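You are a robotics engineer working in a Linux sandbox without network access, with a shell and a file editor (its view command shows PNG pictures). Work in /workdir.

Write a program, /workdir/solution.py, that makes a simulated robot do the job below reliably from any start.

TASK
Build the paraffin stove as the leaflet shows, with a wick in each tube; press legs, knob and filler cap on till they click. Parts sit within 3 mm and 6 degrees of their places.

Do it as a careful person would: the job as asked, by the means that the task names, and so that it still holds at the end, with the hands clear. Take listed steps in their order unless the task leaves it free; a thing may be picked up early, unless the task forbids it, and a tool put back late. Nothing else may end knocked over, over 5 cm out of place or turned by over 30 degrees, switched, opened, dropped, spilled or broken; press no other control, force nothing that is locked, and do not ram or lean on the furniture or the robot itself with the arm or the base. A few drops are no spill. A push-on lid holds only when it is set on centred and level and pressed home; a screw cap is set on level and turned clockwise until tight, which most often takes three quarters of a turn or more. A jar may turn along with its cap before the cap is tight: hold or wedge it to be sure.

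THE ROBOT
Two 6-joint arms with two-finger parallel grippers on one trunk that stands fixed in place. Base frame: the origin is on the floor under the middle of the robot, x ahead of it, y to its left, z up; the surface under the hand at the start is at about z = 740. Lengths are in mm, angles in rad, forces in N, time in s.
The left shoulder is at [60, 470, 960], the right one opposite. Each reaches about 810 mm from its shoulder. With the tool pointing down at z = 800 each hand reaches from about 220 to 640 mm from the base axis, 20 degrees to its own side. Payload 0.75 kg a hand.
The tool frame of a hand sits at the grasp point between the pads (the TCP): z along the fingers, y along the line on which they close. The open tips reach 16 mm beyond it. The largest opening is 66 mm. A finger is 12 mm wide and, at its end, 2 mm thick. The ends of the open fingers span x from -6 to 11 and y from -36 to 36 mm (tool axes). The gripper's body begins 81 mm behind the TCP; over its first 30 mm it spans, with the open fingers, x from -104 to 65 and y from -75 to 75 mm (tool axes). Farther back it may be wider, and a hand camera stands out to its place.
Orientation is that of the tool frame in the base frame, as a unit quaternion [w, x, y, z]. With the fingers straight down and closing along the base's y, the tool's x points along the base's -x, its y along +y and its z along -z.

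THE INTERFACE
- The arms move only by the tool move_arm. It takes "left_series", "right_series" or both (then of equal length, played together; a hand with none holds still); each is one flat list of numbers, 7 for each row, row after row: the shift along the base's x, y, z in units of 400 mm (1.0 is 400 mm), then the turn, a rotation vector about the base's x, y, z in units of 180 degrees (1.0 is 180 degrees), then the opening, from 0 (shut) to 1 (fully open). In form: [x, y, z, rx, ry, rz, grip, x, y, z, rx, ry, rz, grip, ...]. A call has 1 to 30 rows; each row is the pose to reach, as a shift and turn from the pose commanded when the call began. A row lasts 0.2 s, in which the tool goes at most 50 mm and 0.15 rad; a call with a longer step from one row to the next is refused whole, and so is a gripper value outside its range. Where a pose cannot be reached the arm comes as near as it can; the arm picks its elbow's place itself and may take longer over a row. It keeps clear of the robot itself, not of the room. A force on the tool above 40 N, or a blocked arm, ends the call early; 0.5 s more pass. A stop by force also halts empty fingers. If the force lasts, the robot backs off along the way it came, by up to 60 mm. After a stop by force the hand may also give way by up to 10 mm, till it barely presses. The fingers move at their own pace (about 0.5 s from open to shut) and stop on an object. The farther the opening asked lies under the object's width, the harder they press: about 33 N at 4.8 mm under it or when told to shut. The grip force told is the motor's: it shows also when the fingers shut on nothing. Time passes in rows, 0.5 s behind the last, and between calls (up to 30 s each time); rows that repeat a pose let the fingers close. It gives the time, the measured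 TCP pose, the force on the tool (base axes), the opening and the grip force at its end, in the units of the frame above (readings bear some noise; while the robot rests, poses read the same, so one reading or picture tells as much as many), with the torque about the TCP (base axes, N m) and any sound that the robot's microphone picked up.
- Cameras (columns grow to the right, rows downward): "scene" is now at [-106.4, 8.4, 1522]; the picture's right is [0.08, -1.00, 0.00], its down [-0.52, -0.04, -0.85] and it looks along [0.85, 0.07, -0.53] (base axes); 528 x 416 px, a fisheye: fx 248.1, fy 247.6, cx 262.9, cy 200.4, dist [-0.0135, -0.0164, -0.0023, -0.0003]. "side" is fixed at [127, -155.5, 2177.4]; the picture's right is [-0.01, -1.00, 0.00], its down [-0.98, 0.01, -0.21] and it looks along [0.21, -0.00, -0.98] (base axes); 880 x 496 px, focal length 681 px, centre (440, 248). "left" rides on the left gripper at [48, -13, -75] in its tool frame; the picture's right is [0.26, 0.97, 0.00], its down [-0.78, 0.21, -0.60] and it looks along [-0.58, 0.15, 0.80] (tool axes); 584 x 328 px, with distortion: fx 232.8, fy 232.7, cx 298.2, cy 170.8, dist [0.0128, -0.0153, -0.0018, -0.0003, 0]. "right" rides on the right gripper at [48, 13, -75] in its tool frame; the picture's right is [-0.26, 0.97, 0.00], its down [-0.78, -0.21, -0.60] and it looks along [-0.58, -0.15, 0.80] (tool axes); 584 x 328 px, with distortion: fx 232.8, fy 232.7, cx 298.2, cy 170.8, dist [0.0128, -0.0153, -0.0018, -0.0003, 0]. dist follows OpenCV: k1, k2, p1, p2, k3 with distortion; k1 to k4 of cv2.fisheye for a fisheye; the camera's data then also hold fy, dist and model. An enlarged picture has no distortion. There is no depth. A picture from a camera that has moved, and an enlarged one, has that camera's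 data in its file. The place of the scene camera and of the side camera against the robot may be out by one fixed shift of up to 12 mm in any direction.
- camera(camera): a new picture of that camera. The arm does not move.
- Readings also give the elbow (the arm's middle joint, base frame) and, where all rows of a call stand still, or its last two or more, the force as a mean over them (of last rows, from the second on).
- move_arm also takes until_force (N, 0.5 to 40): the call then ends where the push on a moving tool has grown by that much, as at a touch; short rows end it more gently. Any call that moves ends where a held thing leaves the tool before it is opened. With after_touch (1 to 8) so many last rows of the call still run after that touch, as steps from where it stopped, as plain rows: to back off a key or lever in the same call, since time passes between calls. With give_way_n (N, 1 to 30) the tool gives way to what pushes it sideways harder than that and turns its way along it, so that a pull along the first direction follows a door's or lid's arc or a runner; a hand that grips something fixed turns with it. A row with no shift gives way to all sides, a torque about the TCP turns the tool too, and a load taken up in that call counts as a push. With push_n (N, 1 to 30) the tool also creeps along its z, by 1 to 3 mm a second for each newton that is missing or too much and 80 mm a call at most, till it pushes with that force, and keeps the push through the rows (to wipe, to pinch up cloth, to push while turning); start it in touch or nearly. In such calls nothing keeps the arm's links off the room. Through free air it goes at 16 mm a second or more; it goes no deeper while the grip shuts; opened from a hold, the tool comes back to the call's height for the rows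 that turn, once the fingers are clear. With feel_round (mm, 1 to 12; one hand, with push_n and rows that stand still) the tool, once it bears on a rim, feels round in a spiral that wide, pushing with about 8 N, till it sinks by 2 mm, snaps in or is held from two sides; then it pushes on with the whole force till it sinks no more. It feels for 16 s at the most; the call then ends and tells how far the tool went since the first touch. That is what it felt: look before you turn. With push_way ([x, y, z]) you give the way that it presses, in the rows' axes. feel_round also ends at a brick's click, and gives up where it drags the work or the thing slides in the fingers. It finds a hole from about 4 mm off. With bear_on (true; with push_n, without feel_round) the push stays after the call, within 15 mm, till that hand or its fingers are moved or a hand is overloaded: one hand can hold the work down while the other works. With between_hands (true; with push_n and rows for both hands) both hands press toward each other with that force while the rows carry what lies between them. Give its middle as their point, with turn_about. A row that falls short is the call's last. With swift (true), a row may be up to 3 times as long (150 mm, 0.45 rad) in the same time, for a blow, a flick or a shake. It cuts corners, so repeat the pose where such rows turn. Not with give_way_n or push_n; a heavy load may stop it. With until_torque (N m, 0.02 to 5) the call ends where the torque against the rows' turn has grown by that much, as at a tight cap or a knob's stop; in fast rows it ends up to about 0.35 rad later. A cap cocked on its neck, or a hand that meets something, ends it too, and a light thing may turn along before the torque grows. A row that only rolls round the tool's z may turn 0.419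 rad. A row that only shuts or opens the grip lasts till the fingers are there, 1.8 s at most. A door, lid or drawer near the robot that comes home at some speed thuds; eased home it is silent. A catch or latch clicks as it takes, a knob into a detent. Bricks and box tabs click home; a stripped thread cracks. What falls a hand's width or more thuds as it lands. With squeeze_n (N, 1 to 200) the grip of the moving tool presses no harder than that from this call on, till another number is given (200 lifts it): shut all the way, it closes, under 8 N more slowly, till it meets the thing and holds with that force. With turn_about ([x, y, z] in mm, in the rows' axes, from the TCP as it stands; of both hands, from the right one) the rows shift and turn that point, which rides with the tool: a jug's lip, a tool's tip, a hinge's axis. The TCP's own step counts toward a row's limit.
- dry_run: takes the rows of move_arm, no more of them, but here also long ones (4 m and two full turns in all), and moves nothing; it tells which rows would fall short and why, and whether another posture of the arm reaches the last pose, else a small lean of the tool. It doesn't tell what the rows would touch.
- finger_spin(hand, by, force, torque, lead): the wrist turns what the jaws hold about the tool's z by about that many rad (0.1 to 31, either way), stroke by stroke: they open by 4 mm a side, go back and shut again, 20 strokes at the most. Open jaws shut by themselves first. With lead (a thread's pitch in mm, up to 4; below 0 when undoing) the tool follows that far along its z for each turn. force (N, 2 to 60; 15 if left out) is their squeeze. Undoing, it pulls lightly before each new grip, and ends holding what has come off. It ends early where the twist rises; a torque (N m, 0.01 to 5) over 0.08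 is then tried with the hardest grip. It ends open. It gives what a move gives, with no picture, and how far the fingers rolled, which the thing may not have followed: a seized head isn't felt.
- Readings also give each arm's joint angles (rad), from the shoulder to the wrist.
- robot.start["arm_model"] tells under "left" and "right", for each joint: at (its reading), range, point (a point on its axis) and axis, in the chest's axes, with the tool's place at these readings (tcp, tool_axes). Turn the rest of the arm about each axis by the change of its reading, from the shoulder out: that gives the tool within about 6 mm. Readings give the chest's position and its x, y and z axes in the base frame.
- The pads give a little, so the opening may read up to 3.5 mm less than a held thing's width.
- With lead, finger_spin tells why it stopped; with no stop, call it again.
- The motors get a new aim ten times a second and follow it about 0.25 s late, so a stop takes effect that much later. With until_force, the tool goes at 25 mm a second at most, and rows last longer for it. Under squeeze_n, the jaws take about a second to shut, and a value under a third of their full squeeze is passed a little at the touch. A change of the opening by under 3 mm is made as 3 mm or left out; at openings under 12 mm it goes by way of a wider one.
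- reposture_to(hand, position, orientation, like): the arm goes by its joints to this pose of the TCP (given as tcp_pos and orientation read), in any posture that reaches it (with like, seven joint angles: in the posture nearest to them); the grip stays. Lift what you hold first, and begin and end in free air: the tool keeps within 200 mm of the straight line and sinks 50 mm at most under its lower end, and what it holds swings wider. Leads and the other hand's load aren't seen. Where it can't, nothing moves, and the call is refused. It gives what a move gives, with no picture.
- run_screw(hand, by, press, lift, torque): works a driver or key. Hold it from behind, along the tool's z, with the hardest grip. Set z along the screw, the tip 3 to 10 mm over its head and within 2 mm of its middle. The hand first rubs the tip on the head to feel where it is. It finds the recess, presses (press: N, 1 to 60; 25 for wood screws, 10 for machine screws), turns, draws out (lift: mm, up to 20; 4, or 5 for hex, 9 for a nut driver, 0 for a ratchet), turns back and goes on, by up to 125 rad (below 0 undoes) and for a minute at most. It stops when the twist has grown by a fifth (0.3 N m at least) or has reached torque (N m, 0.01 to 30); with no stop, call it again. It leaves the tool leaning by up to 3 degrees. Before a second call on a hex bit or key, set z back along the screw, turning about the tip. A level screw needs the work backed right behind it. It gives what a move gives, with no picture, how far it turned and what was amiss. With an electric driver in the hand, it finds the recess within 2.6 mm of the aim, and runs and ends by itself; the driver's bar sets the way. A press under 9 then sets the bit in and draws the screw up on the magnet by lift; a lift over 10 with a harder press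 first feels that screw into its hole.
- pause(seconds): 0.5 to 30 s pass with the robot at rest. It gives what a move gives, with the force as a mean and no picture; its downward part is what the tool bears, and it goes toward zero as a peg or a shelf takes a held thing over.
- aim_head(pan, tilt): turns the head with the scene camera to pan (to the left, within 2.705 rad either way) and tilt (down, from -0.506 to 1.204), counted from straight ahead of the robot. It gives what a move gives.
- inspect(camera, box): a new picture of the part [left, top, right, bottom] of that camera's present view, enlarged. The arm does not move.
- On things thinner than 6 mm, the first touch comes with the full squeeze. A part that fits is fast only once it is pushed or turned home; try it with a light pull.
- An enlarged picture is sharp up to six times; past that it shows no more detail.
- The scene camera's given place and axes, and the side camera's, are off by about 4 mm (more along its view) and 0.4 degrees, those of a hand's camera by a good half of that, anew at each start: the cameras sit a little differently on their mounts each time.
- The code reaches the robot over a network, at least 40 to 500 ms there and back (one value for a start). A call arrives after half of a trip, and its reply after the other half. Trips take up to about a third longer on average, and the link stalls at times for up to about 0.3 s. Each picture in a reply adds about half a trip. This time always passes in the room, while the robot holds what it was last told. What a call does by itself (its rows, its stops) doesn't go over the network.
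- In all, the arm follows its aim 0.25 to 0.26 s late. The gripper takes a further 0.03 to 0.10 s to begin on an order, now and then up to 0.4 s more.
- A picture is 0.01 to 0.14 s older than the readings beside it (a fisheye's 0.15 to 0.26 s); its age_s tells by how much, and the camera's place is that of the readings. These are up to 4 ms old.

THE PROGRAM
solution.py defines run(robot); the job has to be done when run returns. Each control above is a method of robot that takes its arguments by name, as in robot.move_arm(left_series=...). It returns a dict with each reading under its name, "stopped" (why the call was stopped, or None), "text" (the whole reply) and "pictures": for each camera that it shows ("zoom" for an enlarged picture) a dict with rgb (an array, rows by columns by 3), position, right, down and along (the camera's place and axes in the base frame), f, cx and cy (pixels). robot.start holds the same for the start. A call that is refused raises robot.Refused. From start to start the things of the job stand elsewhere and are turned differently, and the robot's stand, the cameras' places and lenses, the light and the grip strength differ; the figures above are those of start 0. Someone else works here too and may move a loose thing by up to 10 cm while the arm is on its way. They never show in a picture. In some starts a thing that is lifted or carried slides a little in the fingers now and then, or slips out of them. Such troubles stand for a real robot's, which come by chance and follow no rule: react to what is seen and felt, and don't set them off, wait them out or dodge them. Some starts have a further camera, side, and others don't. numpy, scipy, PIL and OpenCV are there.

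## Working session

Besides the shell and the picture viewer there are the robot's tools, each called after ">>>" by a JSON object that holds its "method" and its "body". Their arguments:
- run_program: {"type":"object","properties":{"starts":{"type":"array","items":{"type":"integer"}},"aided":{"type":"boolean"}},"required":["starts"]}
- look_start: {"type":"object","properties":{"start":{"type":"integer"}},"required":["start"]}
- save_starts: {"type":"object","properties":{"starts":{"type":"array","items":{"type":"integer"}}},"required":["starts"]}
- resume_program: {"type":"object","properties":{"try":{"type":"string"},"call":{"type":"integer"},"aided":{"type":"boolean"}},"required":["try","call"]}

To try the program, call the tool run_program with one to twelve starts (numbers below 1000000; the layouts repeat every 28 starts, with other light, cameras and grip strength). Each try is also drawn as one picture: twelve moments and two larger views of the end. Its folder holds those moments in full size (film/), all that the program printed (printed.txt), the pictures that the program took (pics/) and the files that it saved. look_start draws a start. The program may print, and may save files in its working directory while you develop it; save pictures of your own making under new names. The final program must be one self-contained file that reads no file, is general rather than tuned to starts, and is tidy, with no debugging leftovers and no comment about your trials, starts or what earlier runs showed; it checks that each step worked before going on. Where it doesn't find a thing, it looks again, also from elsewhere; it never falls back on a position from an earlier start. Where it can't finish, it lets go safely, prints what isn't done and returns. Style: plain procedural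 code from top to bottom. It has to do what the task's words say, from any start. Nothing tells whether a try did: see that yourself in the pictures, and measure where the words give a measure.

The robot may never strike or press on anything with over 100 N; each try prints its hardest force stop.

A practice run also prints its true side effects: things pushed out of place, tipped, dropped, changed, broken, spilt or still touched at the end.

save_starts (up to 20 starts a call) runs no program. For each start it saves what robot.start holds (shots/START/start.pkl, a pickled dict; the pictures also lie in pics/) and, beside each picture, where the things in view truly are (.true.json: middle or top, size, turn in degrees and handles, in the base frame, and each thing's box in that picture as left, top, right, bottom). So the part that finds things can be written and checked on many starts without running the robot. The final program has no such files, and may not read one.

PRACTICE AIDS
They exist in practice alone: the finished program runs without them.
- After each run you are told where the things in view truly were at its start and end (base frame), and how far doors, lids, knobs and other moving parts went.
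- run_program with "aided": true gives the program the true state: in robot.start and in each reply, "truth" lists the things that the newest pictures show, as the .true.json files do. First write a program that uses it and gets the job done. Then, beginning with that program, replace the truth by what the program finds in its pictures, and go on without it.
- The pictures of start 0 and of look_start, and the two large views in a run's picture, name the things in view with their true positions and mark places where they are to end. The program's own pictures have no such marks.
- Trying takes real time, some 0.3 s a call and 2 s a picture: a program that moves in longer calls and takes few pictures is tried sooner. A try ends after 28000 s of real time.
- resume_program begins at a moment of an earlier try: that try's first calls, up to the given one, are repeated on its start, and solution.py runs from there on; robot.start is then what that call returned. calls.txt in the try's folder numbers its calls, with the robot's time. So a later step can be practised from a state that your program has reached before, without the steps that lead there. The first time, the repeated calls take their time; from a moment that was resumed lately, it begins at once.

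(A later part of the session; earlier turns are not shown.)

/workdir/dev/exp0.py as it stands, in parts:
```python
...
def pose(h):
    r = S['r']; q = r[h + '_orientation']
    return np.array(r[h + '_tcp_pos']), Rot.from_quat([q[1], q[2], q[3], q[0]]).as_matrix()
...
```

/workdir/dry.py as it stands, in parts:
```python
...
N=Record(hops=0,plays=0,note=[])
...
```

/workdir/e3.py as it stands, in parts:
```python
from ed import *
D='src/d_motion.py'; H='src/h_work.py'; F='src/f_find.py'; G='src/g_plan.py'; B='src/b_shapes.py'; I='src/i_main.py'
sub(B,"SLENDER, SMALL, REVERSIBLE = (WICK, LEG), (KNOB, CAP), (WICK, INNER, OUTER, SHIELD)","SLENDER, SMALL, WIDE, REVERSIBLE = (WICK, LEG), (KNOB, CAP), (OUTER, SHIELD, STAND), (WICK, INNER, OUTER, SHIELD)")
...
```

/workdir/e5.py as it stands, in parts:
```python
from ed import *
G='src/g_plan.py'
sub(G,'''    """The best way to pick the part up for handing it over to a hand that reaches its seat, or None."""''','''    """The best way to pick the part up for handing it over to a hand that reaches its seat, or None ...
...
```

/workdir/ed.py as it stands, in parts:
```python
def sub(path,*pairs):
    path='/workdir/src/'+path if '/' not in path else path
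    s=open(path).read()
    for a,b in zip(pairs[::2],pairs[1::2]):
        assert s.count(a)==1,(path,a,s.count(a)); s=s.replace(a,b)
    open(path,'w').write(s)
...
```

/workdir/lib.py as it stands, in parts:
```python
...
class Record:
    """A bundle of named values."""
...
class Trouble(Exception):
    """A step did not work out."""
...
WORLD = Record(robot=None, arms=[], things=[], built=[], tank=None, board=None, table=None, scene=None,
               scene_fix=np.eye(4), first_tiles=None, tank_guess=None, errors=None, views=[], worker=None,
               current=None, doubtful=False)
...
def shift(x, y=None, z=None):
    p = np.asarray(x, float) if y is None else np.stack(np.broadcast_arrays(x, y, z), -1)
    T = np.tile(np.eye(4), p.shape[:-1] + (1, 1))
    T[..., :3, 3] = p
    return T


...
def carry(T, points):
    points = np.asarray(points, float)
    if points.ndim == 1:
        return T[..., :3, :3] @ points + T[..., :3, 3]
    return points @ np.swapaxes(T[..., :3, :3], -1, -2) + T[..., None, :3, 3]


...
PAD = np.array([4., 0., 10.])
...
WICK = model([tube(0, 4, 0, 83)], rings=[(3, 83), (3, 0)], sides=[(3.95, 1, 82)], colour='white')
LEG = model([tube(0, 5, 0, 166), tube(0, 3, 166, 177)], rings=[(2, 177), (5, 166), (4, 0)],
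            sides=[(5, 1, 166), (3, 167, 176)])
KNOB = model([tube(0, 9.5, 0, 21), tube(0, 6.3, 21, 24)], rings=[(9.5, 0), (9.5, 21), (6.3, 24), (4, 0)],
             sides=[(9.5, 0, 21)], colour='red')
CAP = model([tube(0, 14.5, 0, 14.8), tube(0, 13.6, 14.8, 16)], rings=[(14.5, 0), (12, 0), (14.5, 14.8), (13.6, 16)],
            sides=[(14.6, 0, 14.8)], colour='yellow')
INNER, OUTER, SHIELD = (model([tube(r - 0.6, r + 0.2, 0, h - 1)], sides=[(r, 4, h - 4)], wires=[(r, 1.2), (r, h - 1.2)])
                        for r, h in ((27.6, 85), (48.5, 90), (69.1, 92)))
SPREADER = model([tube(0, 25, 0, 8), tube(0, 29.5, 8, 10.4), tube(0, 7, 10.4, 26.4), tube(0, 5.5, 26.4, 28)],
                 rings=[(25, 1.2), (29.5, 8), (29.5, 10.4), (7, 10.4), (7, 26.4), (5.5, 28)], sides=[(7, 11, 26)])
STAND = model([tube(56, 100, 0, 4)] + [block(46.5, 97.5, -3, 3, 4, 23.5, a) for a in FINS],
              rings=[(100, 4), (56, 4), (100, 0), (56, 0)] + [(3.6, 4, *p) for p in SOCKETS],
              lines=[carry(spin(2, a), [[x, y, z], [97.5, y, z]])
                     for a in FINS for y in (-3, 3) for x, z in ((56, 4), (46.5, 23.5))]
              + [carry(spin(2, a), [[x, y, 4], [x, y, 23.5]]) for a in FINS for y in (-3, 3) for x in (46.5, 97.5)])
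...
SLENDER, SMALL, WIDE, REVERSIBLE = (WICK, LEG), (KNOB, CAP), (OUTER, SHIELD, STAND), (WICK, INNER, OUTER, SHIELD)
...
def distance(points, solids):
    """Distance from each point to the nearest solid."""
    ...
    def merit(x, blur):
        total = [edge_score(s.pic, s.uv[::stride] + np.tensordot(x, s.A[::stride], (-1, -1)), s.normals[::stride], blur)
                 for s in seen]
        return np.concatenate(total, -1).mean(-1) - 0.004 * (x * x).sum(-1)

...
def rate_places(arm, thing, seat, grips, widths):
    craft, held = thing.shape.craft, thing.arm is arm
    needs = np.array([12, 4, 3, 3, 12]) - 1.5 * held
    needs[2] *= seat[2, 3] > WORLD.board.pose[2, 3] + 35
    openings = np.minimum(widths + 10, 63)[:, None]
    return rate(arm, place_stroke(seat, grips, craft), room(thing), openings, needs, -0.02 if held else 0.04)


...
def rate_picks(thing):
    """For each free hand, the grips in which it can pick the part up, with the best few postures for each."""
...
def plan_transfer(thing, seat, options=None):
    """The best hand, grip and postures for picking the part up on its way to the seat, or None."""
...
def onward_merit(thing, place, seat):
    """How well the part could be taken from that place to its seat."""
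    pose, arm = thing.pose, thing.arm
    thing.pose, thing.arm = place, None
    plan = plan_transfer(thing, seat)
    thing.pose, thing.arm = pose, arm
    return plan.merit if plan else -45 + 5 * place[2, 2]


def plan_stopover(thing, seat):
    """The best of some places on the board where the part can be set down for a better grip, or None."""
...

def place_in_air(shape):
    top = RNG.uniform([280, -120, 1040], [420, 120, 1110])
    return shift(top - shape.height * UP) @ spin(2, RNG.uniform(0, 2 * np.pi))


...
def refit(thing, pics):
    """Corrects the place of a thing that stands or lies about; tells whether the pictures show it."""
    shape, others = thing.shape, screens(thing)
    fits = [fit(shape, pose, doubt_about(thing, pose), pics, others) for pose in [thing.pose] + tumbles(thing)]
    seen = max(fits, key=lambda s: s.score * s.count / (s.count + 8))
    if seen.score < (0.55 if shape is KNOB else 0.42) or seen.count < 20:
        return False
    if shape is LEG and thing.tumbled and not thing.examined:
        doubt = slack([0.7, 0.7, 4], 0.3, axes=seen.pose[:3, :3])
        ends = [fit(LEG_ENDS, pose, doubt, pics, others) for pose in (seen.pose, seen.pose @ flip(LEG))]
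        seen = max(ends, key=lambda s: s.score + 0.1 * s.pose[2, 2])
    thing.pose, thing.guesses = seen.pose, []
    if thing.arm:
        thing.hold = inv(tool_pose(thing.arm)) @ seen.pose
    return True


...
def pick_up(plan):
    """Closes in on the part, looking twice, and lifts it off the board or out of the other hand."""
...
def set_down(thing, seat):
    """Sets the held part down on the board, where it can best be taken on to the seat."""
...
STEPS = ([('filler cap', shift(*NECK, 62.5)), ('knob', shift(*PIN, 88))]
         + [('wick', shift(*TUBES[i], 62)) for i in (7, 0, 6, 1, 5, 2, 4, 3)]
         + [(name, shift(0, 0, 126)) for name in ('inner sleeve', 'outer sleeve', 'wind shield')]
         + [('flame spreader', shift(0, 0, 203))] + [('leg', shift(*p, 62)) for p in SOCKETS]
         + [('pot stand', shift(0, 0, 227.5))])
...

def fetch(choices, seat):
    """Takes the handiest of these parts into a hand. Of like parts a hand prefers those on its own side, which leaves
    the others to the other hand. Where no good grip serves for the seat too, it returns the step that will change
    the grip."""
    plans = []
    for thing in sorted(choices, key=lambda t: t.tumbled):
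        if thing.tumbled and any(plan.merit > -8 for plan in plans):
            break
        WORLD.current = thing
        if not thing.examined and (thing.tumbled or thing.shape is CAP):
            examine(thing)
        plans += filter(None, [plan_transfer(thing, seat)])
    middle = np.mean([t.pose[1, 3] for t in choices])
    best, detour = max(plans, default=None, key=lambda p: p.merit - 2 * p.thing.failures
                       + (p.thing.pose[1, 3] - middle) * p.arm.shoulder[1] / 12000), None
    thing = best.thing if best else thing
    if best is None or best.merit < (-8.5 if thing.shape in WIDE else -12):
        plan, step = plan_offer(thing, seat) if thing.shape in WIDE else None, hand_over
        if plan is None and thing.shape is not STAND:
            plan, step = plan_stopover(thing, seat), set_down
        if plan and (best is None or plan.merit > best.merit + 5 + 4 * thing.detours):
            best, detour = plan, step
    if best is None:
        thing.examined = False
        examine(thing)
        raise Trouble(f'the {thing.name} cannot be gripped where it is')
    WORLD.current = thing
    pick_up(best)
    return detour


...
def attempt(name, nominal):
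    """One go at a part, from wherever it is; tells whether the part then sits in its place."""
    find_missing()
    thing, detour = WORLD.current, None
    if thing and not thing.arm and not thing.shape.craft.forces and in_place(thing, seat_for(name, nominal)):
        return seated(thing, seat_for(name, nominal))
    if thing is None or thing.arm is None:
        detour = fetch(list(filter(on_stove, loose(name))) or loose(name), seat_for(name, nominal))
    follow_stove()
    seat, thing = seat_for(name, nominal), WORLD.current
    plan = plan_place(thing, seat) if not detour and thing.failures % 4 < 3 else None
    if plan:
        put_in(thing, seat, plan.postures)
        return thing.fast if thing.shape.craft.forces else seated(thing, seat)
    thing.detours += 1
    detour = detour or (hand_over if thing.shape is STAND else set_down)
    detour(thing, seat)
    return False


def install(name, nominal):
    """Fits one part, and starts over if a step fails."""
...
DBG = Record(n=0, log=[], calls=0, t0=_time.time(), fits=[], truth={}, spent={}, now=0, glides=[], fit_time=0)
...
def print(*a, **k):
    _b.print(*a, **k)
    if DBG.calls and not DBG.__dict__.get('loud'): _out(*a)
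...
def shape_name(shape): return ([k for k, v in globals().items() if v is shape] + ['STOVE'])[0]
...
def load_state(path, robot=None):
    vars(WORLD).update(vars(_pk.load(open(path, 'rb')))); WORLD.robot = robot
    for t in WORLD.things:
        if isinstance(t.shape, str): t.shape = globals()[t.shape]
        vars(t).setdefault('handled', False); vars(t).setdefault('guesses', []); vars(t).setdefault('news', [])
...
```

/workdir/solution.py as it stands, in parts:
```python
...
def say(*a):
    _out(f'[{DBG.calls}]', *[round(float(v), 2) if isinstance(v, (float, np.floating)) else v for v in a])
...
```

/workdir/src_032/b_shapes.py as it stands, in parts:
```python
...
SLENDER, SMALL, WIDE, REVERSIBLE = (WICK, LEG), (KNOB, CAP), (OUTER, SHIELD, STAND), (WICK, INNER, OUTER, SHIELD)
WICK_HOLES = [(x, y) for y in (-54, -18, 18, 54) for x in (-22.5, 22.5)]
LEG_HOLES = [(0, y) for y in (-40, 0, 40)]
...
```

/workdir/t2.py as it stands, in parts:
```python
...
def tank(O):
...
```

```bash
cd /workdir; cp sol_clean_032.py solution.py; cat > t60.py <<'E'
import lib,time
from lib import *
DBG.quiet=True
load_state('runs/034_start114/s1_397.state')
for a in WORLD.arms: a.q=a.aim=a.rest; a.load=None
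cap=[t for t in WORLD.things if t.shape is CAP][0]; c=CAP.craft
seat=WORLD.tank.pose@STEPS[0][1]; print(seat[:3,3],cap.pose[:3,3])
def best(): return [round(rate_places(a,cap,seat,c.grips,c.widths)[1].max(),1) for a in WORLD.arms]
t0=time.time(); print('as is',best(),time.time()-t0); p=plan_transfer(cap,seat); print(p and p.merit)
for t in WORLD.things:
    if t.shape in (INNER,OUTER,SHIELD,SPREADER,STAND):
        P=t.pose; t.pose=None; print(t.name,P[:2,3].round(),best()); t.pose=P
sh=[t for t in WORLD.things if t.shape is SHIELD][0]
t0=time.time(); p=plan_stopover(sh,WORLD.tank.pose@STEPS[12][1]); print(p and (p.merit,p.arm.side,p.place[:3,3]),time.time()-t0)
E
timeout 300 python3 t60.py
```

```text
[ 552.47 -226.71  814.35] [ 359.21 -157.5   751.82]
as is [np.float64(-inf), np.float64(-inf)] 0.16344857215881348
None
pot stand [513. 148.] [np.float64(-inf), np.float64(-inf)]
wind shield [ 537. -339.] [np.float64(-inf), np.float64(-0.8)]
outer sleeve [ 412. -498.] [np.float64(-inf), np.float64(-inf)]
inner sleeve [ 411. -281.] [np.float64(-inf), np.float64(-inf)]
flame spreader [ 320. -304.] [np.float64(-inf), np.float64(-inf)]
(np.float64(1.5499436729228107), 'right', array([ 500.3 , -380.99,  751.83])) 3.76540207862854
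```

```bash
cd /workdir; python3 - <<'E'
from ed import *
sub('h_work.py','''    seen = max(fits, key=lambda s: s.score * s.count / (s.count + 8))
    if seen.score < (0.55 if shape is KNOB else 0.42) or seen.count < 20:
        return False
''','''    fits = [s for s in fits if not thing.handled or thing.arm or distance(carry(s.pose, shape.middle), others) > 0]
    seen = max(fits, key=lambda s: s.score * s.count / (s.count + 8), default=None)
    if seen is None or seen.score < (0.55 if shape is KNOB else 0.42) or seen.count < 20:
        return False
''')
sub('g_plan.py','''    """How well the part could be taken from that place to its seat."""
''','''    """How well the part in work could be taken to its seat, with this thing (the same or another) at that place."""
''','''    plan = plan_transfer(thing, seat)
    thing.pose, thing.arm = pose, arm
''','''    plan = plan_transfer(WORLD.current, seat)
    thing.pose, thing.arm = pose, arm
''','''def place_in_air(shape):
''','''def find_obstacle(thing, seat):
    """The loose part that keeps the hands from the thing or from its seat, or None."""
    craft, limit = thing.shape.craft, -30 if thing.failures < 3 else -10

    def access():
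        places = [rate_places(arm, thing, seat, craft.grips, craft.widths)[1].max() for arm in WORLD.arms]
        return min(max(places), max([option.merit.max() for option in rate_picks(thing)], default=-np.inf))

    movable = [t for t in WORLD.things if t.shape in (INNER, OUTER, SHIELD, SPREADER) and t not in WORLD.built + [thing]]
    for obstacle in movable if access() < limit else ():
        pose, obstacle.pose = obstacle.pose, None
        freed = access() > limit + 4
        obstacle.pose = pose
        if freed:
            return obstacle
    return None


def place_in_air(shape):
''')
sub('i_main.py','''    thing = best.thing if best else thing
    if best is None or best.merit < (-8.5 if thing.shape in WIDE else -12):
''','''    thing = WORLD.current = best.thing if best else thing
    if best is None or best.merit < (-8.5 if thing.shape in WIDE else -12):
        make_way(thing, seat)
''','''    WORLD.current = thing
    pick_up(best)
''','''    pick_up(best)
''','''def fetch(choices, seat):
''','''def make_way(thing, seat):
    """Sets a loose part aside if it stands in the way; the step then has to be planned anew."""
    obstacle = find_obstacle(thing, seat)
    plan = obstacle and plan_stopover(obstacle, seat)
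    if plan:
        pick_up(plan)
        set_down(obstacle, seat)
        raise Trouble(f'the {obstacle.name} had to be set aside')


def fetch(choices, seat):
''','''    thing, detour = WORLD.current, None
''','''    thing, detour = WORLD.current, None
    for arm in WORLD.arms:
        if arm.load and arm.load is not thing:
            set_down(arm.load, None)
''')
E
./build.sh; awk 'length>120{print FILENAME": "FNR}' src/[a-z]_*.py
cat > t61.py <<'E'
import dry,time
from dry import *
load_state('runs/034_start114/s1_397.state'); WORLD.robot=Record(Refused=KeyError)
for a in WORLD.arms: a.q=a.aim=a.rest; a.load=None; a.grip=1.; a.width=66.
cap=[t for t in WORLD.things if t.shape is CAP][0]; cap.name='filler cap'; cap.failures=cap.detours=0; cap.examined=True
t0=time.time()
for name,nom in [STEPS[0]]+STEPS[10:13]:
    N.note=[]; lib.install(name,nom); print(name,N.note,round(time.time()-t0),[t.pose[:2,3].round() for t in WORLD.things if t.shape is SHIELD],flush=True)
E
cat > t62.py <<'E'
import lib,glob,time
from lib import *
DBG.quiet=True
def spare(shape,hs):
    c=shape.craft; base=[i for i in range(len(c.grips))]; h0=carry(c.grips[0],PAD)[2]
    keep=[i for i in base if abs(carry(c.grips[i],PAD)[2]-h0)<4.9]
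    return Record(**{**vars(c),'grips':np.vstack([shift(0,0,h-h0)@c.grips[keep] for h in hs]),'widths':np.tile(c.widths[keep],len(hs)),'merit':np.tile(c.merit[keep],len(hs)),'openings':np.tile(c.openings[keep],len(hs))})
for s in range(112,122):
    f=max(glob.glob(f'runs/034_start{s}/s*_*.state'),key=lambda f:int(f.split('_')[-1][:-6])); load_state(f)
    for a in WORLD.arms: a.q=a.aim=a.rest; a.load=None; a.width=66.
    for t in [t for t in WORLD.things if t.name=='junk' and t.pose is not None and t.shape in (WICK,LEG,CAP,KNOB)]:
        m=lambda:round(max([o.merit.max() for o in rate_picks(t)],default=-np.inf),1)
        t.arm=None; c=t.shape.craft; r=[m()]
        if t.shape in SLENDER:
            t.shape.craft=spare(t.shape,[t.shape.height*k for k in (.5,.7,.95)+(.1,.3)*(t.shape is LEG)]); r.append(m()); t.shape.craft=c
            t.shape.craft=Record(**{**vars(c),'openings':c.widths+6}); r.append(m()); t.shape.craft=c
        print(s,shape_name(t.shape),carry(t.pose,t.shape.middle).round(),t.pose[:3,2],[float(x) for x in r],flush=True)
E
(timeout 250 python3 t61.py > o1.txt 2>&1 &); timeout 250 python3 t62.py; sleep 5; cat o1.txt
```

```text
src/g_plan.py: 214
112 WICK [296. -56. 759.] [0.04 1.   0.01] [-inf, -inf, -14.9]
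113 CAP [ 511. -129.  761.] [0.   0.02 1.  ] [-0.2]
114 CAP [ 359. -158.  760.] [0. 0. 1.] [0.3]
114 WICK [378. 181. 755.] [0.02 1.   0.  ] [-inf, -inf, -inf]
115 WICK [438.  11. 755.] [0.99 0.16 0.  ] [-9.1, -8.9, -9.1]
116 WICK [353.  23. 818.] [-0.66  0.76  0.  ] [-0.5, -0.2, -3.7]
116 WICK [353.  22. 817.] [-0.66  0.76  0.  ] [-2.8, -2.4, -5.2]
118 WICK [618. -88. 755.] [ 0.02  1.   -0.  ] [-inf, -inf, -inf]
118 WICK [538.   5. 821.] [-0.85  0.52 -0.01] [-5.2, -4.2, -2.1]
119 WICK [375. 189. 755.] [0.07 0.98 0.19] [-inf, -inf, -inf]
121 WICK [437. 177. 773.] [0.97 0.23 0.01] [-3.6, 0.3, -2.3]
filler cap ['r2', 'STOPOVER', '[trying again: the wind shield had to be set aside]', 'r-3'] 20 [array([ 481., -376.])]
inner sleeve ['r1'] 26 [array([ 481., -376.])]
outer sleeve ['r-2'] 30 [array([ 481., -376.])]
wind shield ['r-2'] 34 [array([ 508., -146.])]
```

```bash
cd /workdir; sed -i '/#DBG/d' src/f_find.py; python3 - <<'E'
from ed import *
sub('g_plan.py','''    movable = [t for t in WORLD.things if t.shape in (INNER, OUTER, SHIELD, SPREADER) and t not in WORLD.built + [thing]]
    for obstacle in movable if access() < limit else ():
''','''    if access() > limit:
        return None
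    for obstacle in [t for t in WORLD.things if t.shape in MOVABLE and t is not thing and t not in WORLD.built]:
''')
sub('b_shapes.py','''WICK_HOLES = [''','''MOVABLE = (INNER, OUTER, SHIELD, SPREADER)
WICK_HOLES = [''')
E
./build.sh; awk 'length>120{print FILENAME": "FNR}' src/[a-z]_*.py; python3 unused.py
(timeout 200 python3 t61.py > o1.txt 2>&1 &); timeout 280 python3 dry2.py 20; cat o1.txt
cat src/[a-z]_*.py > solution.py; python3 -c "import ast;ast.parse(open('solution.py').read());import solution"; grep -c "DBG\|say(\|open(" solution.py; rm -rf src_035; cp -r src src_035; cp solution.py sol_clean_035.py
```

```text
unused global run
unused field None
20 85s hops 162 carry 11240 meanh 237 >350: 1167 >450: 247 edge: 717 off: 134 far: 0 wick 4165 fi:l-14 STOPOVER l-2 STOPOVER r-6 po:l-1 r-2 HANDED
filler cap ['r2', 'STOPOVER', '[trying again: the wind shield had to be set aside]', 'r-3'] 24 [array([ 481., -376.])]
inner sleeve ['r1'] 29 [array([ 481., -376.])]
outer sleeve ['r-2'] 34 [array([ 481., -376.])]
wind shield ['r-2'] 38 [array([ 508., -146.])]
0
```

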